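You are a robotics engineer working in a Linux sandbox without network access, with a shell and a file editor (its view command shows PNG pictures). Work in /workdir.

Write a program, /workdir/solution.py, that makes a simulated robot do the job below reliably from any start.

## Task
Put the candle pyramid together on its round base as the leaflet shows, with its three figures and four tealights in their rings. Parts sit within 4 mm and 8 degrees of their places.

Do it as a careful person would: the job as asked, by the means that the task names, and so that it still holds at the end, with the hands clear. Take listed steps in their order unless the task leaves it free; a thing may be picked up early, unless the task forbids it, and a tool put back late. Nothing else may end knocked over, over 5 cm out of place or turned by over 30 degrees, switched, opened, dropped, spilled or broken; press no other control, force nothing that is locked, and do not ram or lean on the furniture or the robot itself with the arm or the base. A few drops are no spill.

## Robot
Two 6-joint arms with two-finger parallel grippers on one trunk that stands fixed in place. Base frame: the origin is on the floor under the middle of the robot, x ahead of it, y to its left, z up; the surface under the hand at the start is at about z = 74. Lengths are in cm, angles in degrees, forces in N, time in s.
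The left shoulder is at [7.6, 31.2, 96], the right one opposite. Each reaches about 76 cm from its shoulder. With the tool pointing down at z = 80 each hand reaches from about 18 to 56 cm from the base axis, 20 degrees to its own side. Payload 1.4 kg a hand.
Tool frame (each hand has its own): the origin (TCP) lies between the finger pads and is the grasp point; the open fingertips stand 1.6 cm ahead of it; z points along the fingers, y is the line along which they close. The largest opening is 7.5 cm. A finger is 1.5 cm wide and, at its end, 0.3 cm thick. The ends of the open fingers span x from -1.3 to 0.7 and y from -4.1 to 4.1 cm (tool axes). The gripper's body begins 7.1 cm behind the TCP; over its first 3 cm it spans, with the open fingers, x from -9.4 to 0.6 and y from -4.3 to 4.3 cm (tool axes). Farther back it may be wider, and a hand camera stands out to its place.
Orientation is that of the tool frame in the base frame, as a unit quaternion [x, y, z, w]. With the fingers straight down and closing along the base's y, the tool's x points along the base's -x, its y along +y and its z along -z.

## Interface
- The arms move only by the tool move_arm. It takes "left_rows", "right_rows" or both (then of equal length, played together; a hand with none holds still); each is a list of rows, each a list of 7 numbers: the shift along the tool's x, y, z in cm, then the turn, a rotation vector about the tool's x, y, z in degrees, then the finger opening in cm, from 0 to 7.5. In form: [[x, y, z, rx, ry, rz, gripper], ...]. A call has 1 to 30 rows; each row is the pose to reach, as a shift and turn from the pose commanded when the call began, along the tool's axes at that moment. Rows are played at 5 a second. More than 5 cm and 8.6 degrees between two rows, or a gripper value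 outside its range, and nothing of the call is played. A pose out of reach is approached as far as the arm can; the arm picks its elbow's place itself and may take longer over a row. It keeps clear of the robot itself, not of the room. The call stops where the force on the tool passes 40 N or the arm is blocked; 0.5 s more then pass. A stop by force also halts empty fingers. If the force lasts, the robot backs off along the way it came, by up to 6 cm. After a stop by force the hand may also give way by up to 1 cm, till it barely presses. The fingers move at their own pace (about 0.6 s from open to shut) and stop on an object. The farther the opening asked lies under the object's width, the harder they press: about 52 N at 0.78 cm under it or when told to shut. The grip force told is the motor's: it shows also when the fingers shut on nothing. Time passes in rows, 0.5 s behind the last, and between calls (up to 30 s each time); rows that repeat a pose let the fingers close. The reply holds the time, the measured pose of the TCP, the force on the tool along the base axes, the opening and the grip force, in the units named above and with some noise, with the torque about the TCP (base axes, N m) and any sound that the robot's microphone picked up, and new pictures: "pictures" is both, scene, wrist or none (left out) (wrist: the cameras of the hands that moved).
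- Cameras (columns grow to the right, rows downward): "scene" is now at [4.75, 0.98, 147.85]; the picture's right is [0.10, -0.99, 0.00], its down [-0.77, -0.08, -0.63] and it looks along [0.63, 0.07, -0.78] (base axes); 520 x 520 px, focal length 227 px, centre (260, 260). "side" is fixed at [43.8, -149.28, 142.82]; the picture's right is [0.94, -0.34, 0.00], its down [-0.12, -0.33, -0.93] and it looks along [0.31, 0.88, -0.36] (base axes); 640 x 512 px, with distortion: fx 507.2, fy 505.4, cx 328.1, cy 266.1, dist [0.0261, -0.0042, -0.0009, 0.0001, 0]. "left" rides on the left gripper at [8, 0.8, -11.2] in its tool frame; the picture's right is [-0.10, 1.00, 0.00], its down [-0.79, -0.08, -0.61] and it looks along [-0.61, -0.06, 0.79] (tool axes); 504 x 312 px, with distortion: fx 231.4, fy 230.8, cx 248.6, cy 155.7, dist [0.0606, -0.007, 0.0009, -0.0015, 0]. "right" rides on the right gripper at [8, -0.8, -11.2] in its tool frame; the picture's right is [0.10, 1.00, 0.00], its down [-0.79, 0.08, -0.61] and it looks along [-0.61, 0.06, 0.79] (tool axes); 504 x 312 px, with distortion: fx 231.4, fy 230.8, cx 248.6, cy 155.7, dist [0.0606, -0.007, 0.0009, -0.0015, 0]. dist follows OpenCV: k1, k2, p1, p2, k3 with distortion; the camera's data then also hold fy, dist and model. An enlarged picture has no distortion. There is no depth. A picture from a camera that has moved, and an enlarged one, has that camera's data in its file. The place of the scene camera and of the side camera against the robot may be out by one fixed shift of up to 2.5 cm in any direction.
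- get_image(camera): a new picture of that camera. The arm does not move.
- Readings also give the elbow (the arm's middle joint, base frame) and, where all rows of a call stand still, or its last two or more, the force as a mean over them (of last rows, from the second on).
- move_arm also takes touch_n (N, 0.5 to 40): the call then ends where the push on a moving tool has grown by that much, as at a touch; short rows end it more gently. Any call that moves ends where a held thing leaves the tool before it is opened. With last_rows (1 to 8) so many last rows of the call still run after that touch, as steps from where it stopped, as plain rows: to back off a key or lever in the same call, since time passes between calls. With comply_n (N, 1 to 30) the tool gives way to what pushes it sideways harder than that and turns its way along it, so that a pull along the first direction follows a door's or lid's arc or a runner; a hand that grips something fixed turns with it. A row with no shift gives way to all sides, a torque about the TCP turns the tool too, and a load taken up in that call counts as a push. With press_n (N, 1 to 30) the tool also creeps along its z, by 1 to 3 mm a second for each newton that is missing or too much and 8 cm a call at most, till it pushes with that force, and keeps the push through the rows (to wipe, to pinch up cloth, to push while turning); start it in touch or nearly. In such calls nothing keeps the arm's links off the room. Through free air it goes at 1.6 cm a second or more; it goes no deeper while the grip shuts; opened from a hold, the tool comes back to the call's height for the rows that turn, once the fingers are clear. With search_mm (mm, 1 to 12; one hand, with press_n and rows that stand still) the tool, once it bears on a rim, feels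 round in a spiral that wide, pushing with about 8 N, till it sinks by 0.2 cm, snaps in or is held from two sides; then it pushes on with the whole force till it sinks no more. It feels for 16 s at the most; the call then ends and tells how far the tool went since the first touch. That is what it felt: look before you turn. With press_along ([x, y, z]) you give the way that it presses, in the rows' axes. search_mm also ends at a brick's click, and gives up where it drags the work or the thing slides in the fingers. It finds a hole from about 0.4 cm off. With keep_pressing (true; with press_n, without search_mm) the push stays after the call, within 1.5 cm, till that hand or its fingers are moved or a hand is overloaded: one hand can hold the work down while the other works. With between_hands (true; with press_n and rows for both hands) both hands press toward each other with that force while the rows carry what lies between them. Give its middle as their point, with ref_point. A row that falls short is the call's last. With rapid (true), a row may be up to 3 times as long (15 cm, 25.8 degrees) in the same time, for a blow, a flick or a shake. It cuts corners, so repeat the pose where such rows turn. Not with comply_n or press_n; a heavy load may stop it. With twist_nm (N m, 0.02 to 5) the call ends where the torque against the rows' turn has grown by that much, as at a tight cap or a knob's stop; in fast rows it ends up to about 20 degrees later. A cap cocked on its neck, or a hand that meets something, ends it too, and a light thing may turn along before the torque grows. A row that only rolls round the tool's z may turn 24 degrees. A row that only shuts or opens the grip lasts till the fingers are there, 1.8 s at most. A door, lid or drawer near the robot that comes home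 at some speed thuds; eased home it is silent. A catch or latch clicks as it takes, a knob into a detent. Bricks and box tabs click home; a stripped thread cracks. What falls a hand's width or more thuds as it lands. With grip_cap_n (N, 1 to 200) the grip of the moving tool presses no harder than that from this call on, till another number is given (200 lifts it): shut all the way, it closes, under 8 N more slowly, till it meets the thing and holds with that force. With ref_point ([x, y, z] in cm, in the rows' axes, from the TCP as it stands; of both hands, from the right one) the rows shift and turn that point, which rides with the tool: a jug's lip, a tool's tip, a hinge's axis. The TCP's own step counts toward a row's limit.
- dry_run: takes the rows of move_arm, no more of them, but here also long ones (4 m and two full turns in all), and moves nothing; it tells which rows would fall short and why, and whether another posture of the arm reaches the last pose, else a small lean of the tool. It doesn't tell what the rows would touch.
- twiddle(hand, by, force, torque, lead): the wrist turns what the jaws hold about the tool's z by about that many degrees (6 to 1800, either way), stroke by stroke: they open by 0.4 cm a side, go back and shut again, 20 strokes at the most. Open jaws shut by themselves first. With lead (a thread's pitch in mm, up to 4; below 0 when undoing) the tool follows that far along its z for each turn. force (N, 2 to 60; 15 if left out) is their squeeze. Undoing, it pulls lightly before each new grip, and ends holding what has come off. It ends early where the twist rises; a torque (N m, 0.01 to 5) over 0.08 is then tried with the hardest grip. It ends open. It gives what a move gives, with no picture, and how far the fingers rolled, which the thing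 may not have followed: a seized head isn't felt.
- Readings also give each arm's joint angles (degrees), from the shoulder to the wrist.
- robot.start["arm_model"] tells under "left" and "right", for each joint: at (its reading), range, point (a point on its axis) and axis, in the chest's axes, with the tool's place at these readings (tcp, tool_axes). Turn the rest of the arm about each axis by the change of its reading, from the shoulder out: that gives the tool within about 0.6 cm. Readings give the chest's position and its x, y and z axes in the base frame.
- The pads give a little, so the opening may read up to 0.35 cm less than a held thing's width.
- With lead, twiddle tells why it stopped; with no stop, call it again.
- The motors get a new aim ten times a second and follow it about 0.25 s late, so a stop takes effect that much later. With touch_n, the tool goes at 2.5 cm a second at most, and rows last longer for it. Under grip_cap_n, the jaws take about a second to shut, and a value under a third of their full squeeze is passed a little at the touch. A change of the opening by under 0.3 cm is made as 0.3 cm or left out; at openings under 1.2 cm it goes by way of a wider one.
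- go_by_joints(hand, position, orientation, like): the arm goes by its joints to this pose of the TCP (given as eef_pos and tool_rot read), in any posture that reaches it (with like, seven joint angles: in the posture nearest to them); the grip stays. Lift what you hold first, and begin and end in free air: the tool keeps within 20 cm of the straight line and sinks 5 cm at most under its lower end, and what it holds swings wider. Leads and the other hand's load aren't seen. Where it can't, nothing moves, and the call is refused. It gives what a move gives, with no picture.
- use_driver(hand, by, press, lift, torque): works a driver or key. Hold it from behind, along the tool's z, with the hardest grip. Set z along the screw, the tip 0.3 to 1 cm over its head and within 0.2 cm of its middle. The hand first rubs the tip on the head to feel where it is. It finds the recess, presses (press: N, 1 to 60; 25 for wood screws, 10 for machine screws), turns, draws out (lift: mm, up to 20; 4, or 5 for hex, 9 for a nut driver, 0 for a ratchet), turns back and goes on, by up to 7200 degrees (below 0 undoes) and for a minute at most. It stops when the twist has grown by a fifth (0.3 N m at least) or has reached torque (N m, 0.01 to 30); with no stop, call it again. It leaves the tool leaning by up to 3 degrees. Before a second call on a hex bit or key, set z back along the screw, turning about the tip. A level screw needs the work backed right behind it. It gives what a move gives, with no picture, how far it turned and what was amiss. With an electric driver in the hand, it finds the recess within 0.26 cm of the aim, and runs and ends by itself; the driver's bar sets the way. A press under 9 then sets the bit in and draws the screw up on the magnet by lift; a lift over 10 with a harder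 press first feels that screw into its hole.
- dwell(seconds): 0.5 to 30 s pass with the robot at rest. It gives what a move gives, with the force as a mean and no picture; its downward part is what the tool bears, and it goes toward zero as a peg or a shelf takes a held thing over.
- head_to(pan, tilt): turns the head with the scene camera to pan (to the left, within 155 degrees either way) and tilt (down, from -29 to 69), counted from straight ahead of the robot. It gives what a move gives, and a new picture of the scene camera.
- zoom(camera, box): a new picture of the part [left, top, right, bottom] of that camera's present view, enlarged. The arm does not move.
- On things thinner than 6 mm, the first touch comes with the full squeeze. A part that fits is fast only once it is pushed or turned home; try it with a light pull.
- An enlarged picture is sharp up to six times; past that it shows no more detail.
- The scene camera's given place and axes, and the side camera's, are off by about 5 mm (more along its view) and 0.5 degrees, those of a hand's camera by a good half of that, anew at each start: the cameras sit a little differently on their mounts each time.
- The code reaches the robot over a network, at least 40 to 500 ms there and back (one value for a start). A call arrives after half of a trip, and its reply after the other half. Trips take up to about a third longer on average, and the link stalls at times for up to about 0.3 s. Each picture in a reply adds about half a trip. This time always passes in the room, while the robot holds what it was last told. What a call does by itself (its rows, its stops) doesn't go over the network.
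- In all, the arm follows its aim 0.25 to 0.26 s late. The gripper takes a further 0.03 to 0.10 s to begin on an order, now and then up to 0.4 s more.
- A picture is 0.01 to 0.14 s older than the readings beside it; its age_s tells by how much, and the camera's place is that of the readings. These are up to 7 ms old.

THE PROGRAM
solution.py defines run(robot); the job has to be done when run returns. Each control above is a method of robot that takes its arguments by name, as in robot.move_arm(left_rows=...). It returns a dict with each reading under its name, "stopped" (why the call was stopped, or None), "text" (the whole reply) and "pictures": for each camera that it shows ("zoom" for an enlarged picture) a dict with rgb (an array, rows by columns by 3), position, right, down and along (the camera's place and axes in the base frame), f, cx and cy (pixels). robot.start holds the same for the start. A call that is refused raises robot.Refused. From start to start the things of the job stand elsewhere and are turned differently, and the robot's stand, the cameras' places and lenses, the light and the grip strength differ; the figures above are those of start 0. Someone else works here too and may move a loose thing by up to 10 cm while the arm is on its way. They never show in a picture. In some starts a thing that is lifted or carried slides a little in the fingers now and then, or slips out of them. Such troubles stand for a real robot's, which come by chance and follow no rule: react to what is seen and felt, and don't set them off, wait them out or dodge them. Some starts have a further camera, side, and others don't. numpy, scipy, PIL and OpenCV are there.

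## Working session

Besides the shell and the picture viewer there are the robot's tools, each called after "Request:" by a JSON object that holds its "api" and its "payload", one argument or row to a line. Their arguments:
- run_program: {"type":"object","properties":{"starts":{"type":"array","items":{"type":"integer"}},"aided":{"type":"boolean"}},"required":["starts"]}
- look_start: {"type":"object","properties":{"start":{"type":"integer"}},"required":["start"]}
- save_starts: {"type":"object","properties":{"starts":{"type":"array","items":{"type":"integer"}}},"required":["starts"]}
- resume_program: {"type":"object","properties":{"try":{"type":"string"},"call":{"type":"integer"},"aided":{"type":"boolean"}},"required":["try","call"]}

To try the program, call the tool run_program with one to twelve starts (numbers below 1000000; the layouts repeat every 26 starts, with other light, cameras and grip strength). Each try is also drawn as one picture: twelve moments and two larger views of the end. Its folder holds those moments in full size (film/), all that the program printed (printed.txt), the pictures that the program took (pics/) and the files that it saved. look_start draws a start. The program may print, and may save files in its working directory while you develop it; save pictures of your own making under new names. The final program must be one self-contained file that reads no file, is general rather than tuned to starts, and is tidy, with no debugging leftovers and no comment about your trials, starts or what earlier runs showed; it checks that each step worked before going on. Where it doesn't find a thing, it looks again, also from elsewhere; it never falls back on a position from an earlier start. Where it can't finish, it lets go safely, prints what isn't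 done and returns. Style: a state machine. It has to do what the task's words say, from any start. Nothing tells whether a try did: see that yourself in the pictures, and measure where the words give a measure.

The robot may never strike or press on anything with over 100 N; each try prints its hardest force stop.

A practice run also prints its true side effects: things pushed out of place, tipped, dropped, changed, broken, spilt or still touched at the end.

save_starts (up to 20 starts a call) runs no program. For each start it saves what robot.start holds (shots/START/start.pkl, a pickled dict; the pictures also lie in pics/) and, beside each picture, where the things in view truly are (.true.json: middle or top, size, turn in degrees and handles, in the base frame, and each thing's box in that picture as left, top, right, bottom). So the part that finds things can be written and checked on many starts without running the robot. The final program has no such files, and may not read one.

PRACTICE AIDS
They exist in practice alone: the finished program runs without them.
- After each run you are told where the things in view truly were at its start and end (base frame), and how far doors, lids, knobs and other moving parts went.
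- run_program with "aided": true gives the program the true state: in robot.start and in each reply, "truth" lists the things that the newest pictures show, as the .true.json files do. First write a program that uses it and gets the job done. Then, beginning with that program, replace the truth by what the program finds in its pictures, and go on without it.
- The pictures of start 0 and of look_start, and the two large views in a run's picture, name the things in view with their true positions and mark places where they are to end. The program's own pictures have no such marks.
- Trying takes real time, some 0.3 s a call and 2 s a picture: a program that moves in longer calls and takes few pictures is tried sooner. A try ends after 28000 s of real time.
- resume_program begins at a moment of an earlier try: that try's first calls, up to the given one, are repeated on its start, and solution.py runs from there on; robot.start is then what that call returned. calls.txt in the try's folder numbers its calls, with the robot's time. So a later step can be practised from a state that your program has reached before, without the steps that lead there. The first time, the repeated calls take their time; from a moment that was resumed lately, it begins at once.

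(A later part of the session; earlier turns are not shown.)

Request:
{"api": "run_program", "payload": {
  "starts": [27],
  "aided": true
}}

```text
start 27: the program ran to its end; ended at 143 s after 76 calls; force stops 0; side effects: none; picture: runs/007_start27/film.png
truly, at the start (base frame, cm): round pyramid base middle [52.8, 7.7, 75.5], turned -89.0 degrees; pyramid spindle middle [60.0, 24.0, 81.7], turned -90.0 degrees; turned pyramid pillar middle [54.0, 24.0, 79.9], turned -90.0 degrees; turned pyramid pillar middle [48.0, 24.0, 79.9], turned -90.0 degrees; red cross beam middle [66.3, 32.0, 76.2], turned -90.0 degrees; white pyramid turntable middle [55.7, 36.5, 76.7], turned -90.0 degrees; turned snowman figure middle [48.0, 34.5, 77.6], turned -74.0 degrees; turned fir figure middle [37.7, 35.1, 76.6], turned 0.0 degrees; turned fir figure middle [48.7, 28.2, 77.6], turned -27.0 degrees; wooden fan wheel middle [64.3, -25.8, 77.6], turned 111.0 degrees; red pyramid tealight middle [58.7, -9.7, 75.8], turned -140.0 degrees; red pyramid tealight middle [43.0, -18.0, 75.8], turned -90.0 degrees; red pyramid tealight middle [46.3, -34.4, 74.8], turned -27.0 degrees; red pyramid tealight middle [50.0, -10.8, 75.8], turned -90.0 degrees; fan wheel board middle [54.5, -18.0, 75.2], turned -90.0 degrees; pillar board middle [54.5, 32.0, 75.2], turned -90.0 degrees
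truly, at the end (base frame, cm): round pyramid base middle [52.8, 7.7, 75.5], turned -89.0 degrees; pyramid spindle middle [60.0, 24.0, 81.7], turned -90.0 degrees; turned pyramid pillar middle [54.0, 24.0, 79.9], turned -90.0 degrees; turned pyramid pillar middle [48.0, 24.0, 79.9], turned -90.0 degrees; red cross beam middle [66.3, 32.0, 76.2], turned -90.0 degrees; white pyramid turntable middle [55.7, 36.5, 76.7], turned -90.0 degrees; turned snowman figure middle [48.0, 34.5, 77.6], turned -74.0 degrees; turned fir figure middle [37.7, 35.1, 76.6], turned 0.0 degrees; turned fir figure middle [48.7, 28.2, 77.6], turned -27.0 degrees; wooden fan wheel middle [64.3, -25.8, 77.6], turned 111.0 degrees; red pyramid tealight middle [58.7, -9.7, 75.8], turned -140.0 degrees; red pyramid tealight middle [43.0, -18.0, 75.8], turned -90.0 degrees; red pyramid tealight middle [46.3, -34.4, 74.8], turned -27.0 degrees; red pyramid tealight middle [50.0, -10.8, 75.8], turned -90.0 degrees; fan wheel board middle [54.5, -18.0, 75.2], turned -90.0 degrees; candle pyramid leaflet middle [82.5, 8.6, 87.3], turned -93.0 degrees
15  0.21] [-0.16 -0.55  0.43 -0.21 -0.34 -0.09] [ 0.06  0.02 -0.42]
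== [ 0.   -0.44 -1.24  1.68  0.    0.  ] sd [0.06 0.08 0.13] desc [ 0.01  0.03 -0.46] [0.06 0.06 0.17]
2 [ 0.05  0.09 -0.12] [ 0.17  0.17 -0.04  0.05 -0.2   0.22] [-0.09  0.   -0.22]
2 [-0.02 -0.17 -0.07] [-0.08  0.35 -0.44  0.29 -0.23 -0.28] [-0.09  0.07 -0.39]
2 [-0.06 -0.03 -0.27] [ 0.01  0.25  0.16 -0.16 -0.21 -0.07] [-0.01 -0.05 -0.11]
2 [-0.2  -0.04 -0.36] [-0.19  0.13  0.52 -0.32  0.08 -0.06] [ 0.05  0.07 -0.16]
2 [-0.05 -0.   -0.16] [ 0.03  0.1   0.16 -0.12 -0.19 -0.03] [ 0.02  0.04 -0.14]
2 [-0.07 -0.13  0.06] [-0.11 -0.11  0.06 -0.08 -0.15 -0.13] [-0.08  0.03 -0.29]
== [ 0.   -0.44 -1.24  1.68  0.    0.  ] sd [0.07 0.09 0.13] desc [-0.03  0.03 -0.22] [0.06 0.04 0.1 ]
0 [-0.35 -0.23  0.31] [-0.29 -0.95  1.25 -0.83 -0.31 -0.15] [ 0.06  0.1  -0.5 ]
0 [-0.19 -0.15  0.18] [-0.22 -0.27  0.08  0.18 -0.04 -0.06] [ 0.1  -0.01 -0.24]
0 [-0.37 -0.14  0.04] [-0.26 -0.62  1.09 -0.58 -0.23 -0.13] [ 0.13 -0.1  -0.07]
0 [-0.14 -0.18  0.37] [-0.18 -0.58  0.4  -0.25 -0.13 -0.13] [-0.14  0.08 -0.61]
0 [-0.12 -0.26  0.46] [-0.2  -0.53  0.13 -0.09 -0.27 -0.04] [-0.07  0.05 -0.43]
0 [-0.01 -0.1   0.46] [-0.12 -0.43 -0.16  0.27  0.1   0.13] [-0.01 -0.05 -0.4 ]
== [ 0.   -0.52 -0.95  1.47  0.    0.  ] sd [0.13 0.06 0.15] desc [ 0.01  0.01 -0.37] [0.1  0.07 0.18]
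1 [-0.27 -0.22  0.39] [-0.29 -0.73  0.57 -0.18 -0.06 -0.33] [ 0.03  0.02 -0.47]
1 [-0.2  -0.31  0.33] [-0.27 -0.03 -0.78  0.94 -0.32 -0.1 ] [ 0.05  0.12 -0.4 ]
1 [-0.13 -0.24  0.58] [-0.18 -0.58 -0.15  0.36 -0.27 -0.18] [-0.01  0.01 -0.48]
1 [-0.18 -0.14  0.24] [-0.16 -0.35  0.11  0.17 -0.23  0.09] [ 0.02  0.09 -0.37]
1 [-0.05 -0.25  0.61] [-0.12 -0.34 -0.7   0.77 -0.34 -0.15] [-0.11  0.07 -0.71]
1 [-0.15 -0.3   0.3 ] [-0.21 -0.35  0.13 -0.18 -0.35 -0.24] [-0.06  0.02 -0.5 ]
== [ 0.   -0.5  -0.97  1.48  0.    0.  ] sd [0.07 0.06 0.14] desc [-0.01  0.06 -0.49] [0.06 0.04 0.11]
2 [-0.2   0.05 -0.29] [-0.09 -0.04  0.6  -0.26  0.02  0.05] [0.05 0.01 0.05]
2 [-0.17 -0.29 -0.12] [-0.4   0.25 -0.19  0.01  0.28 -0.13] [ 0.02  0.2  -0.27]
2 [-0.19 -0.03 -0.04] [-0.13 -0.11  0.16  0.19  0.02 -0.22] [ 0.11  0.01 -0.01]
2 [-0.13 -0.01 -0.02] [-0.1   0.01 -0.11  0.41  0.02  0.04] [ 0.12  0.07 -0.14]
2 [-0.23 -0.08 -0.29] [-0.18 -0.06  0.73 -0.56 -0.01 -0.28] [ 0.05  0.1  -0.03]
2 [-0.1   0.04 -0.  ] [ 0.05 -0.31  0.59 -0.34 -0.28  0.01] [ 0.   -0.01 -0.17]
== [ 0.   -0.52 -0.95  1.47  0.    0.  ] sd [0.04 0.12 0.12] desc [ 0.06  0.06 -0.1 ] [0.04 0.07 0.11]
```

```bash
cd /workdir && ls -la . src tmp runs && cat src/*.py
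```

```text
.:
total 48
drwxr-xr-x  8 agent agent 4096 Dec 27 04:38 .
drwxr-xr-x 22 root  root  4096 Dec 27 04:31 ..
-rw-r--r--  1 agent agent  616 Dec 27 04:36 mont.py
drwxr-xr-x  2 agent agent 4096 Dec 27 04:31 pics
drwxr-xr-x  8 agent agent 4096 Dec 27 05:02 runs
drwxr-xr-x 15 agent agent 4096 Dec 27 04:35 shots
-rw-r--r--  1 agent agent 6135 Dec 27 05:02 solution.py
drwxr-xr-x  2 agent agent 4096 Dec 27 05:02 src
drwxr-xr-x  3 agent agent 4096 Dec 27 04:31 start0
drwxr-xr-x  2 agent agent 4096 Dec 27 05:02 tmp

runs:
total 32
drwxr-xr-x 8 agent agent 4096 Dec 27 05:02 .
drwxr-xr-x 8 agent agent 4096 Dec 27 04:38 ..
drwxr-xr-x 4 agent agent 4096 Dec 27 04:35 002_start0
drwxr-xr-x 4 agent agent 4096 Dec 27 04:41 003_start0
drwxr-xr-x 4 agent agent 4096 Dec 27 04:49 004_start0
drwxr-xr-x 4 agent agent 4096 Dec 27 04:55 005_start0
drwxr-xr-x 4 agent agent 4096 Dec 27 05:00 006_start0
drwxr-xr-x 4 agent agent 4096 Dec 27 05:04 007_start27

src:
total 36
drwxr-xr-x 2 agent agent 4096 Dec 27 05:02 .
drwxr-xr-x 8 agent agent 4096 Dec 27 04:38 ..
-rw-r--r-- 1 agent agent 1832 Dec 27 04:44 a_geom.py
-rw-r--r-- 1 agent agent 2083 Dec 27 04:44 b_vision.py
-rw-r--r-- 1 agent agent 6908 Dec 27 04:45 c_shape.py
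-rw-r--r-- 1 agent agent 6325 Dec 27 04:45 d_fit.py
-rw-r--r-- 1 agent agent 2471 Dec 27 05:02 g_kin.py

tmp:
total 2448
drwxr-xr-x 2 agent agent    4096 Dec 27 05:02 .
drwxr-xr-x 8 agent agent    4096 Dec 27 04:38 ..
-rw-r--r-- 1 agent agent    2244 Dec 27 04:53 G.json
-rw-r--r-- 1 agent agent     848 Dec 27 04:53 X.npy
-rw-r--r-- 1 agent agent 1320003 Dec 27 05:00 a.png
-rw-r--r-- 1 agent agent 1103915 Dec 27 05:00 b.png
-rw-r--r-- 1 agent agent    4222 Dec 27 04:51 ba.py
-rw-r--r-- 1 agent agent    3171 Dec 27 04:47 base.py
-rw-r--r-- 1 agent agent     949 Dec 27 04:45 dev.py
-rw-r--r-- 1 agent agent    5146 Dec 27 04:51 geo.py
-rw-r--r-- 1 agent agent    2407 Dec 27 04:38 kin.py
-rw-r--r-- 1 agent agent     612 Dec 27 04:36 ls.py
-rw-r--r-- 1 agent agent     510 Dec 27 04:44 t1.py
-rw-r--r-- 1 agent agent    1492 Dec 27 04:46 t2.py
-rw-r--r-- 1 agent agent     396 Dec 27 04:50 t3.py
-rw-r--r-- 1 agent agent     223 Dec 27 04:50 t4.py
-rw-r--r-- 1 agent agent     805 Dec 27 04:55 t5.py
-rw-r--r-- 1 agent agent    1156 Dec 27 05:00 t6.py
-rw-r--r-- 1 agent agent     486 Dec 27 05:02 t7.py
import cv2
import numpy as np
from scipy.spatial.transform import Rotation

UP = np.array([0.0, 0.0, 1.0])


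# ---------------------------------------------------------------- geometry

def norm(v):
    return float(np.linalg.norm(v))


def unit(v):
    return np.asarray(v, float) / (np.linalg.norm(v, axis=-1, keepdims=True) + 1e-12)


def rot(vector):
    return cv2.Rodrigues(np.asarray(vector, float))[0]


def rotvec(matrix):
    return Rotation.from_matrix(matrix).as_rotvec()


def spin(degrees):
    return rot(UP * np.radians(degrees))


def pose(place=(0, 0, 0), turn=None):
    frame = np.eye(4)
    frame[:3, 3] = place
    if turn is not None:
        frame[:3, :3] = turn
    return frame


def inv(frame):
    return pose(-frame[:3, :3].T @ frame[:3, 3], frame[:3, :3].T)


def apply(frame, points):
    return np.asarray(points, float) @ frame[:3, :3].T + frame[:3, 3]


def twist(six):
    return pose(six[:3], rot(six[3:6]))


def untwist(frame):
    return np.r_[frame[:3, 3], rotvec(frame[:3, :3])]


def shifted(frame, by):
    return pose(frame[:3, 3] + by, frame[:3, :3])


def orthogonal(matrix):
    u, _, v = np.linalg.svd(matrix)
    return u @ v


def swing(a, b):
    """The shortest rotation that takes direction a to direction b."""
    a, b = unit(a), unit(b)
    return rot(unit(np.cross(a, b)) * np.arctan2(norm(np.cross(a, b)), a @ b))


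def angle(a, b=UP):
    return float(np.degrees(np.arccos(np.clip(unit(a) @ unit(b), -1, 1))))


def heading(v):
    return float(np.degrees(np.arctan2(v[1], v[0])))


def wrap(degrees, period=360.0):
    return (degrees + period / 2) % period - period / 2


def tool_turn(azimuth, lean):
    """Fingers leaning forward from straight down, closing along a level line."""
    return spin(azimuth) @ rot([0, -np.radians(lean), 0]) @ np.diag([-1.0, 1.0, -1.0])


# ---------------------------------------------------------------- pictures

class View:
    """A picture with its lens, and the camera's pose as the robot reads it."""

    def __init__(self, picture):
        self.rgb = cv2.GaussianBlur(np.asarray(picture["rgb"], np.float32), (0, 0), 0.7)
        axes = np.array([picture["right"], picture["down"], picture["along"]], float)
        self.read = pose(picture["position"], orthogonal(axes.T))
        self.focal = np.array([picture["f"], picture.get("fy", picture["f"])], float)
        self.centre = np.array([picture["cx"], picture["cy"]], float) - 0.5
        self.dist = np.array(picture.get("dist", np.zeros(5)), float)
        self.size = np.array(self.rgb.shape[1::-1])

    def project(self, points):
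        """Pixels of points given in the camera's frame."""
        depth = np.maximum(points[..., 2], 0.5)
        x, y = np.clip(points[..., 0] / depth, -2, 2), np.clip(points[..., 1] / depth, -2, 2)
        k1, k2, p1, p2, k3 = self.dist
        r2 = np.minimum(x * x + y * y, 3.0)
        radial = 1 + r2 * (k1 + r2 * (k2 + r2 * k3))
        return np.stack([x * radial + 2 * p1 * x * y + p2 * (r2 + 2 * x * x),
                         y * radial + 2 * p2 * x * y + p1 * (r2 + 2 * y * y)], -1) * self.focal + self.centre

    def rays(self, pixels):
        """Directions, in the camera's frame, of the rays through pixels."""
        pixels = np.asarray(pixels, float)
        rays = np.concatenate([(pixels - self.centre) / self.focal, np.ones(pixels.shape[:-1] + (1,))], -1)
        for _ in range(6 if self.dist.any() else 0):
            rays[..., :2] += 0.9 * (pixels - self.project(rays)) / self.focal
        return rays

    def inside(self, pixels, margin=2):
        return np.all((pixels >= margin) & (pixels < self.size - 1 - margin), -1)

    def colours(self, pixels):
        grid = np.asarray(pixels, np.float32).reshape(len(pixels), -1, 2)
        found = cv2.remap(self.rgb, grid, None, cv2.INTER_LINEAR, borderMode=cv2.BORDER_REPLICATE)
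        return found.reshape(np.shape(pixels)[:-1] + (3,))


# ---------------------------------------------------------------- shapes and their edges

# A material is told by which way the logarithm of red, green and blue changes into it.
PLAIN, BRASS, RED, GREEN, LIGHT, WOOD, DARK = range(7)
CUES = np.array([[0, 0, 0], [0.2, 1.0, -1.0], [1.0, -0.8, -0.2], [-0.9, 1.0, -0.1],
                 [0.1, 0.3, 0.6], [0, 0, 0], [-0.4, -0.3, -0.3]])


class Shape:
    """A rigid thing made of turned and flat surfaces."""

    def __init__(self, pitch=0.12):
        self.pitch = pitch
        self.cones = np.zeros((0, 7))
        self.triangles = np.zeros((0, 3, 3))
        self.creases = np.zeros((0, 20))

    def _crease(self, points, tangent, normal_a, normal_b, into_a, into_b, cue_a, cue_b):
        columns = [np.broadcast_to(c, points.shape) for c in (points, tangent, normal_a, normal_b, into_a, into_b)]
        self.creases = np.vstack([self.creases, np.hstack(columns + [np.tile([cue_a, cue_b], (len(points), 1))])])

    def turned(self, profile, cue=PLAIN, at=(0.0, 0.0), pitch=None):
        """Adds a turned body; the profile runs outward at the foot, up, and inward at the top."""
        cues = [p[2] if len(p) > 2 else cue for p in profile]
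        profile = np.array([p[:2] for p in profile], float)
        steps = unit(np.diff(profile, axis=0))
        rows = [[*at, *profile[i], *profile[i + 1], cues[i]] for i in range(len(steps))]
        self.cones = np.vstack([self.cones, rows])
        for i in range(0 if np.allclose(profile[0], profile[-1]) else 1, len(steps)):
            (radius, height), before, after = profile[i], steps[i - 1], steps[i]
            cue_before = cues[(i - 1) % len(steps)]
            if radius < 0.05 or (before @ after > 0.93 and cue_before == cues[i]):
                continue
            turn = np.linspace(0, 2 * np.pi, 8 * int(1.5 + 0.785 * radius / (pitch or self.pitch)), endpoint=False)
            out = np.stack([np.cos(turn), np.sin(turn), 0 * turn], 1)
            self._crease(out * radius + [*at, height], np.cross(UP, out),
                         out * before[1] - UP * before[0], out * after[1] - UP * after[0],
                         -out * before[0] - UP * before[1], out * after[0] + UP * after[1], cue_before, cues[i])
        return self

    def line(self, start, end, normal_a, normal_b, into_a, into_b, cue_a, cue_b, pitch=None):
        start, end = np.array(start, float), np.array(end, float)
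        count = int(1.3 + norm(end - start) / (pitch or 2 * self.pitch))
        share = (np.arange(count)[:, None] + 0.5) / count
        self._crease(start + share * (end - start), unit(end - start), normal_a, normal_b, into_a, into_b, cue_a, cue_b)
        return self

    def slab(self, outline, thickness, cue=PLAIN, frame=np.eye(4), pitch=None, edges=True):
        """Adds a prism over a convex outline that runs counterclockwise in the frame's floor."""
        foot = apply(frame, [[x, y, 0] for x, y in outline])
        up = frame[:3, 2]
        top = foot + up * thickness
        along = unit(np.roll(foot, -1, 0) - foot)
        out = np.cross(along, up)
        faces = [[level[0], level[i], level[i + 1]] for level in (foot, top) for i in range(1, len(foot) - 1)]
        for i in range(len(foot)):
            j = (i + 1) % len(foot)
            faces += [[foot[i], foot[j], top[j]], [foot[i], top[j], top[i]]]
            if edges:
                self.line(top[i], top[j], up, out[i], -out[i], -up, cue, cue, pitch)
                self.line(foot[i], foot[j], -up, out[i], -out[i], up, cue, cue, pitch)
                self.line(foot[j], top[j], out[i], out[j], -along[i], along[j], cue, cue, pitch)
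        self.triangles = np.vstack([self.triangles, faces])
        return self

    def edges(self, eye):
        """Rows of point, tangent, way into the material and cue for the edges that face an eye."""
        c = self.creases
        sight = unit(eye - c[:, :3])
        a, b = np.sum(c[:, 6:9] * sight, 1), np.sum(c[:, 9:12] * sight, 1)
        same = (a > 0) & (b > 0) & (c[:, 18] == c[:, 19])
        use_a = (a > 0) & ((b <= 0) | CUES[c[:, 18].astype(int)].any(1))
        rows = [np.column_stack([c[:, :6], np.where(use_a[:, None], c[:, 12:15], c[:, 15:18]),
                                 np.where(same, PLAIN, np.where(use_a, c[:, 18], c[:, 19])),
                                 ~same, (a > 0) | (b > 0)])]
        for x, y, r0, z0, r1, z1, cue in self.cones:
            if z1 - z0 < 0.04:
                continue
            away = eye[:2] - (x, y)
            cosine = (r0 + (r1 - r0) * (eye[2] - z0) / (z1 - z0)) / (norm(away) + 1e-9)
            count = int(1.3 + (z1 - z0) / self.pitch)
            share = (np.arange(count)[:, None] + 0.5) / count
            for side in (-1, 1):
                turn = np.arctan2(away[1], away[0]) + side * np.arccos(np.clip(cosine, -1, 1))
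                out = np.array([np.cos(turn), np.sin(turn), 0])
                low, high = out * r0 + (x, y, z0), out * r1 + (x, y, z1)
                rest = [*unit(high - low), *-out, cue, 1, abs(cosine) < 0.98]
                rows.append(np.hstack([low + share * (high - low), np.tile(rest, (count, 1))]))
        return np.vstack(rows)

    def hides(self, eye, points):
        """Which points the shape hides from an eye, all in the shape's frame."""
        ray = points - eye
        limit = (1 - 0.07 / np.linalg.norm(ray, axis=1))[:, None]
        hidden = np.zeros(len(points), bool)
        with np.errstate(all="ignore"):
            if len(self.cones):
                x, y, r0, z0, r1, z1, _ = self.cones.T
                ex, ey, (dx, dy, dz) = eye[0] - x, eye[1] - y, ray.T[:, :, None]
                flat = np.abs(z1 - z0) < 1e-6
                t = (z0 - eye[2]) / dz
                radius = np.hypot(ex + t * dx, ey + t * dy)
                hidden |= np.any(flat & (t > 0) & (t < limit) & ((radius - r0) * (radius - r1) < 0), 1)
                slope = (r1 - r0) / (z1 - z0)
                start = r0 + slope * (eye[2] - z0)
                a = dx * dx + dy * dy - (slope * dz) ** 2
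                b = ex * dx + ey * dy - start * slope * dz
                root = np.sqrt(b * b - a * (ex * ex + ey * ey - start * start))
                for t in ((-b - root) / a, (-b + root) / a):
                    z = eye[2] + t * dz
                    hidden |= np.any(~flat & (t > 0) & (t < limit) & ((z - z0) * (z - z1) < 0), 1)
            if len(self.triangles):
                corner = eye - self.triangles[:, 0]
                e1, e2 = (self.triangles[:, k] - self.triangles[:, 0] for k in (1, 2))
                normal = np.cross(e2, e1)
                det = ray @ normal.T
                u, v = ray @ np.cross(e2, corner).T / det, ray @ np.cross(corner, e1).T / det
                t = -np.sum(corner * normal, 1) / det
                hidden |= np.any((u >= 0) & (v >= 0) & (u + v <= 1) & (t > 0) & (t < limit), 1)
        return hidden


# ---------------------------------------------------------------- fitting shapes to pictures

class Sight:
    """One shape in one picture; place gives its pose in the camera's frame from the unknowns."""

    def __init__(self, view, shape, place, blockers=()):
        self.view, self.shape, self.place, self.blockers = view, shape, place, blockers

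    def sample(self, x):
        """Picks the edge points that the camera should see."""
        frame = self.place(x)
        eye = inv(frame)[:3, 3]
        edges = self.shape.edges(eye)
        self.chosen = np.flatnonzero(edges[:, 11] > 0)
        points = apply(frame, edges[self.chosen, :3])
        self.chosen = self.chosen[self.view.inside(self.view.project(points)) & (points[:, 2] > 3)]
        self.chosen = self.chosen[::1 + len(self.chosen) // 2500]
        self.chosen = self.chosen[~self.shape.hides(eye, edges[self.chosen, :3])]
        self.in_frame = len(self.chosen)
        for shape, place in self.blockers:
            local = inv(place(x))
            self.chosen = self.chosen[~shape.hides(local[:3, 3], apply(local @ frame, edges[self.chosen, :3]))]
        edges = edges[self.chosen]
        self.points, self.cue, self.outline = edges[:, :3], edges[:, 9].astype(int), edges[:, 10] > 0
        self.pixels = self.view.project(apply(frame, self.points))
        along = self.view.project(apply(frame, self.points + 0.01 * edges[:, 3:6])) - self.pixels
        inward = self.view.project(apply(frame, self.points + 0.01 * edges[:, 6:9])) - self.pixels
        self.normal = unit(along[:, ::-1] * (1, -1))
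        self.normal *= np.where(np.sum(self.normal * inward, 1) > 0, -1, 1)[:, None]
        self.weight = np.where(self.outline, 1.0, 0.5) * np.clip(np.linalg.norm(along, axis=1) * 50 * self.shape.pitch, 0.05, 1)

    def search(self, reach):
        """Lists the colour edges that cross each point's normal within reach pixels."""
        offsets = np.arange(-int(reach) - 3, int(reach) + 4, dtype=float)
        self.offsets, self.strength = np.zeros((2, len(self.points), len(offsets) - 4))
        if not len(self.points):
            return
        line = self.pixels[:, None] + offsets[:, None] * self.normal[:, None]
        sideways = self.normal[:, None, ::-1] * (1, -1)
        colour = sum(self.view.colours(line + k * sideways) for k in (-1, 0, 1)) / 3
        slope = np.linalg.norm(colour[:, 2:] - colour[:, :-2], axis=2)
        before, here, after = slope[:, :-2], slope[:, 1:-1], slope[:, 2:]
        peak = (here >= before) & (here > after)
        self.offsets = offsets[2:-2] + np.where(peak, 0.5 * (before - after) / np.minimum(before + after - 2 * here, -1e-6), 0)
        logs = np.log(colour + 12)
        step = logs[:, :-4] - logs[:, 4:]
        told = np.einsum("nkc,nc->nk", step, CUES[self.cue])
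        size = np.linalg.norm(step, axis=2)
        strength = np.where(CUES[self.cue].any(1)[:, None], np.maximum(told, 0.3 * np.minimum(size, 0.5)), np.minimum(size, 0.6))
        self.strength = peak * strength ** 2 / (strength ** 2 + 0.2 ** 2) * self.view.inside(line[:, 2:-2], 1)

    def shift(self, x):
        return np.sum((self.view.project(apply(self.place(x), self.points)) - self.pixels) * self.normal, 1)

    def match(self, x, blur):
        """Each point's distance to the edge that it most likely is, and the trust in that."""
        gaps = self.offsets - self.shift(x)[:, None]
        odds = self.strength * np.exp(-0.5 * (gaps / blur) ** 2)
        total = odds.sum(1)
        return np.sum(odds * gaps, 1) / (total + 1e-9), total / (total + 0.15)

    def support(self, x, blur=1.0):
        """The share of the shape's visible edges that the picture bears out."""
        self.sample(x)
        self.search(4)
        odds = np.max(self.strength * np.exp(-0.5 * (self.offsets / blur) ** 2), 1)
        return float(np.sum(self.weight * np.minimum(odds / 0.5, 1)) / (np.sum(self.weight) + 3))


def jacobian(function, x):
    here = function(x)
    return here, np.stack([(function(x + 1e-4 * e) - here) / 1e-4 for e in np.eye(len(x))], 1)


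def fit(sights, x, prior, blurs=(6, 3.5, 2, 1.2, 0.8)):
    """Moves the unknowns x till the edges lie on the pictures; returns them with their covariance."""
    x = np.array(x, float)
    for blur in blurs:
        slopes = []
        for sight in sights:
            sight.sample(x)
            sight.search(3 * blur + 2)
            slopes.append(jacobian(sight.shift, x)[1])
        for _ in range(8):
            off, slope = jacobian(prior, x)
            information, pull = slope.T @ slope, -slope.T @ off
            for sight, slope in zip(sights, slopes):
                gap, trust = sight.match(x, blur)
                weight = trust * sight.weight / (2.0 * blur) ** 2
                information = information + slope.T @ (slope * weight[:, None])
                pull = pull + slope.T @ (weight * gap)
            x = x + 1.4 * np.linalg.solve(information, pull)
    return x, np.linalg.inv(information)


def best_shift(sights, x, reach):
    """The shift in pixels, within reach, at which a picture shows the shapes' edges best."""
    view = sights[0].view
    step = max(1.0, reach / 14)
    logs = cv2.GaussianBlur(np.log(view.rgb + 12), (0, 0), step * 0.8)
    slope = np.dstack([cv2.Sobel(logs, -1, 1, 0), cv2.Sobel(logs, -1, 0, 1)]) * (step / 4)
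    grid = np.mgrid[-reach:reach + 0.1:step, -reach:reach + 0.1:step].reshape(2, -1).T
    grid = grid[np.linalg.norm(grid, axis=1) <= reach]
    score = np.zeros(len(grid))
    for sight in sights:
        sight.sample(x)
        every = slice(None, None, 1 + len(sight.points) // 400)
        spots = np.rint(sight.pixels[every, None] + grid).astype(int)
        seen = slope[np.clip(spots[..., 1], 0, view.size[1] - 1), np.clip(spots[..., 0], 0, view.size[0] - 1)]
        normal, cues = sight.normal[every], CUES[sight.cue[every]]
        change = -seen[..., :3] * normal[:, None, :1] - seen[..., 3:] * normal[:, None, 1:]
        size = np.linalg.norm(change, axis=2)
        strength = np.where(cues.any(1)[:, None], np.maximum(np.einsum("nkc,nc->nk", change, cues), 0), 0.5 * size)
        score += every.step * sight.weight[every] @ (strength / (strength + 0.15) * view.inside(spots, 1))
    return grid[np.argmax(score * (1 - 0.1 * np.sum(grid ** 2, 1) / reach ** 2))]


# ---------------------------------------------------------------- an arm's joints

SHOULDER_OUT, UPPER_ARM, FOREARM, ELBOW_SET, WRIST_LINK = 2.0, 26.4, 25.22, np.radians(13.76), 7.39
WRIST_IN_TOOL = np.array([-4.41, 0.0, -16.64])
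JOINT_LOW = np.radians([-140, -88, 14, -88, -88, -118])
JOINT_HIGH = np.radians([140, 118, 175, 88, 88, 118])


def joints_for(shoulder, tools):
    """Joint angles for tool poses (any leading axes); a pose beyond reach gives a straight elbow."""
    x, z = tools[..., :3, 0], tools[..., :3, 2]
    wrist = tools[..., :3, 3] + tools[..., :3, :3] @ WRIST_IN_TOOL - shoulder
    swivel = np.arctan2(wrist[..., 1], wrist[..., 0])
    cos, sin = np.cos(swivel), np.sin(swivel)
    dip = np.arctan2(-z[..., 2], z[..., 0] * cos + z[..., 1] * sin)
    out = np.hypot(wrist[..., 0], wrist[..., 1]) - SHOULDER_OUT - WRIST_LINK * np.cos(dip)
    rise = wrist[..., 2] + WRIST_LINK * np.sin(dip)
    bend = np.arccos(np.clip((out ** 2 + rise ** 2 - UPPER_ARM ** 2 - FOREARM ** 2) / (2 * UPPER_ARM * FOREARM), -1, 1))
    lift = np.arctan2(out, rise) - np.arctan2(FOREARM * np.sin(bend), UPPER_ARM + FOREARM * np.cos(bend))
    under = -np.stack([cos * np.sin(dip), sin * np.sin(dip), np.cos(dip)], -1)
    roll = np.arctan2(np.sum(x * np.cross(z, under), -1), np.sum(x * under, -1))
    return np.stack([swivel, lift, bend + ELBOW_SET, dip + np.pi / 2 - lift - bend - ELBOW_SET,
                     np.arcsin(np.clip(z[..., 1] * cos - z[..., 0] * sin, -1, 1)), roll], -1)


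def joint_room(joints):
    """Degrees left to the nearest joint limit; a nearly straight elbow counts as a limit."""
    room = np.degrees(np.minimum(joints - JOINT_LOW, JOINT_HIGH - joints))
    room[..., 2] = (room[..., 2] - 12) / 2
    return room.min(-1)


def chain(shoulder, joints):
    """The tool's pose, and each joint's place and axis."""
    frame, places, axes = pose(shoulder), [], []
    for before, axis, turn in (((0, 0, 0), 2, joints[0]), ((SHOULDER_OUT, 0, 0), 1, joints[1] - np.pi / 2),
                               ((UPPER_ARM, 0, 0), 1, joints[2] - ELBOW_SET), ((FOREARM, 0, 0), 1, joints[3] + ELBOW_SET),
                               ((WRIST_LINK, 0, 0), 2, joints[4]), ((0, 0, 0), 0, joints[5])):
        frame = frame @ pose(before, rot(np.eye(3)[axis] * turn))
        places.append(frame[:3, 3])
        axes.append(frame[:3, axis])
    return frame @ pose(turn=rot([0, np.pi / 2, 0])) @ pose(-WRIST_IN_TOOL), np.array(places), np.array(axes)
```

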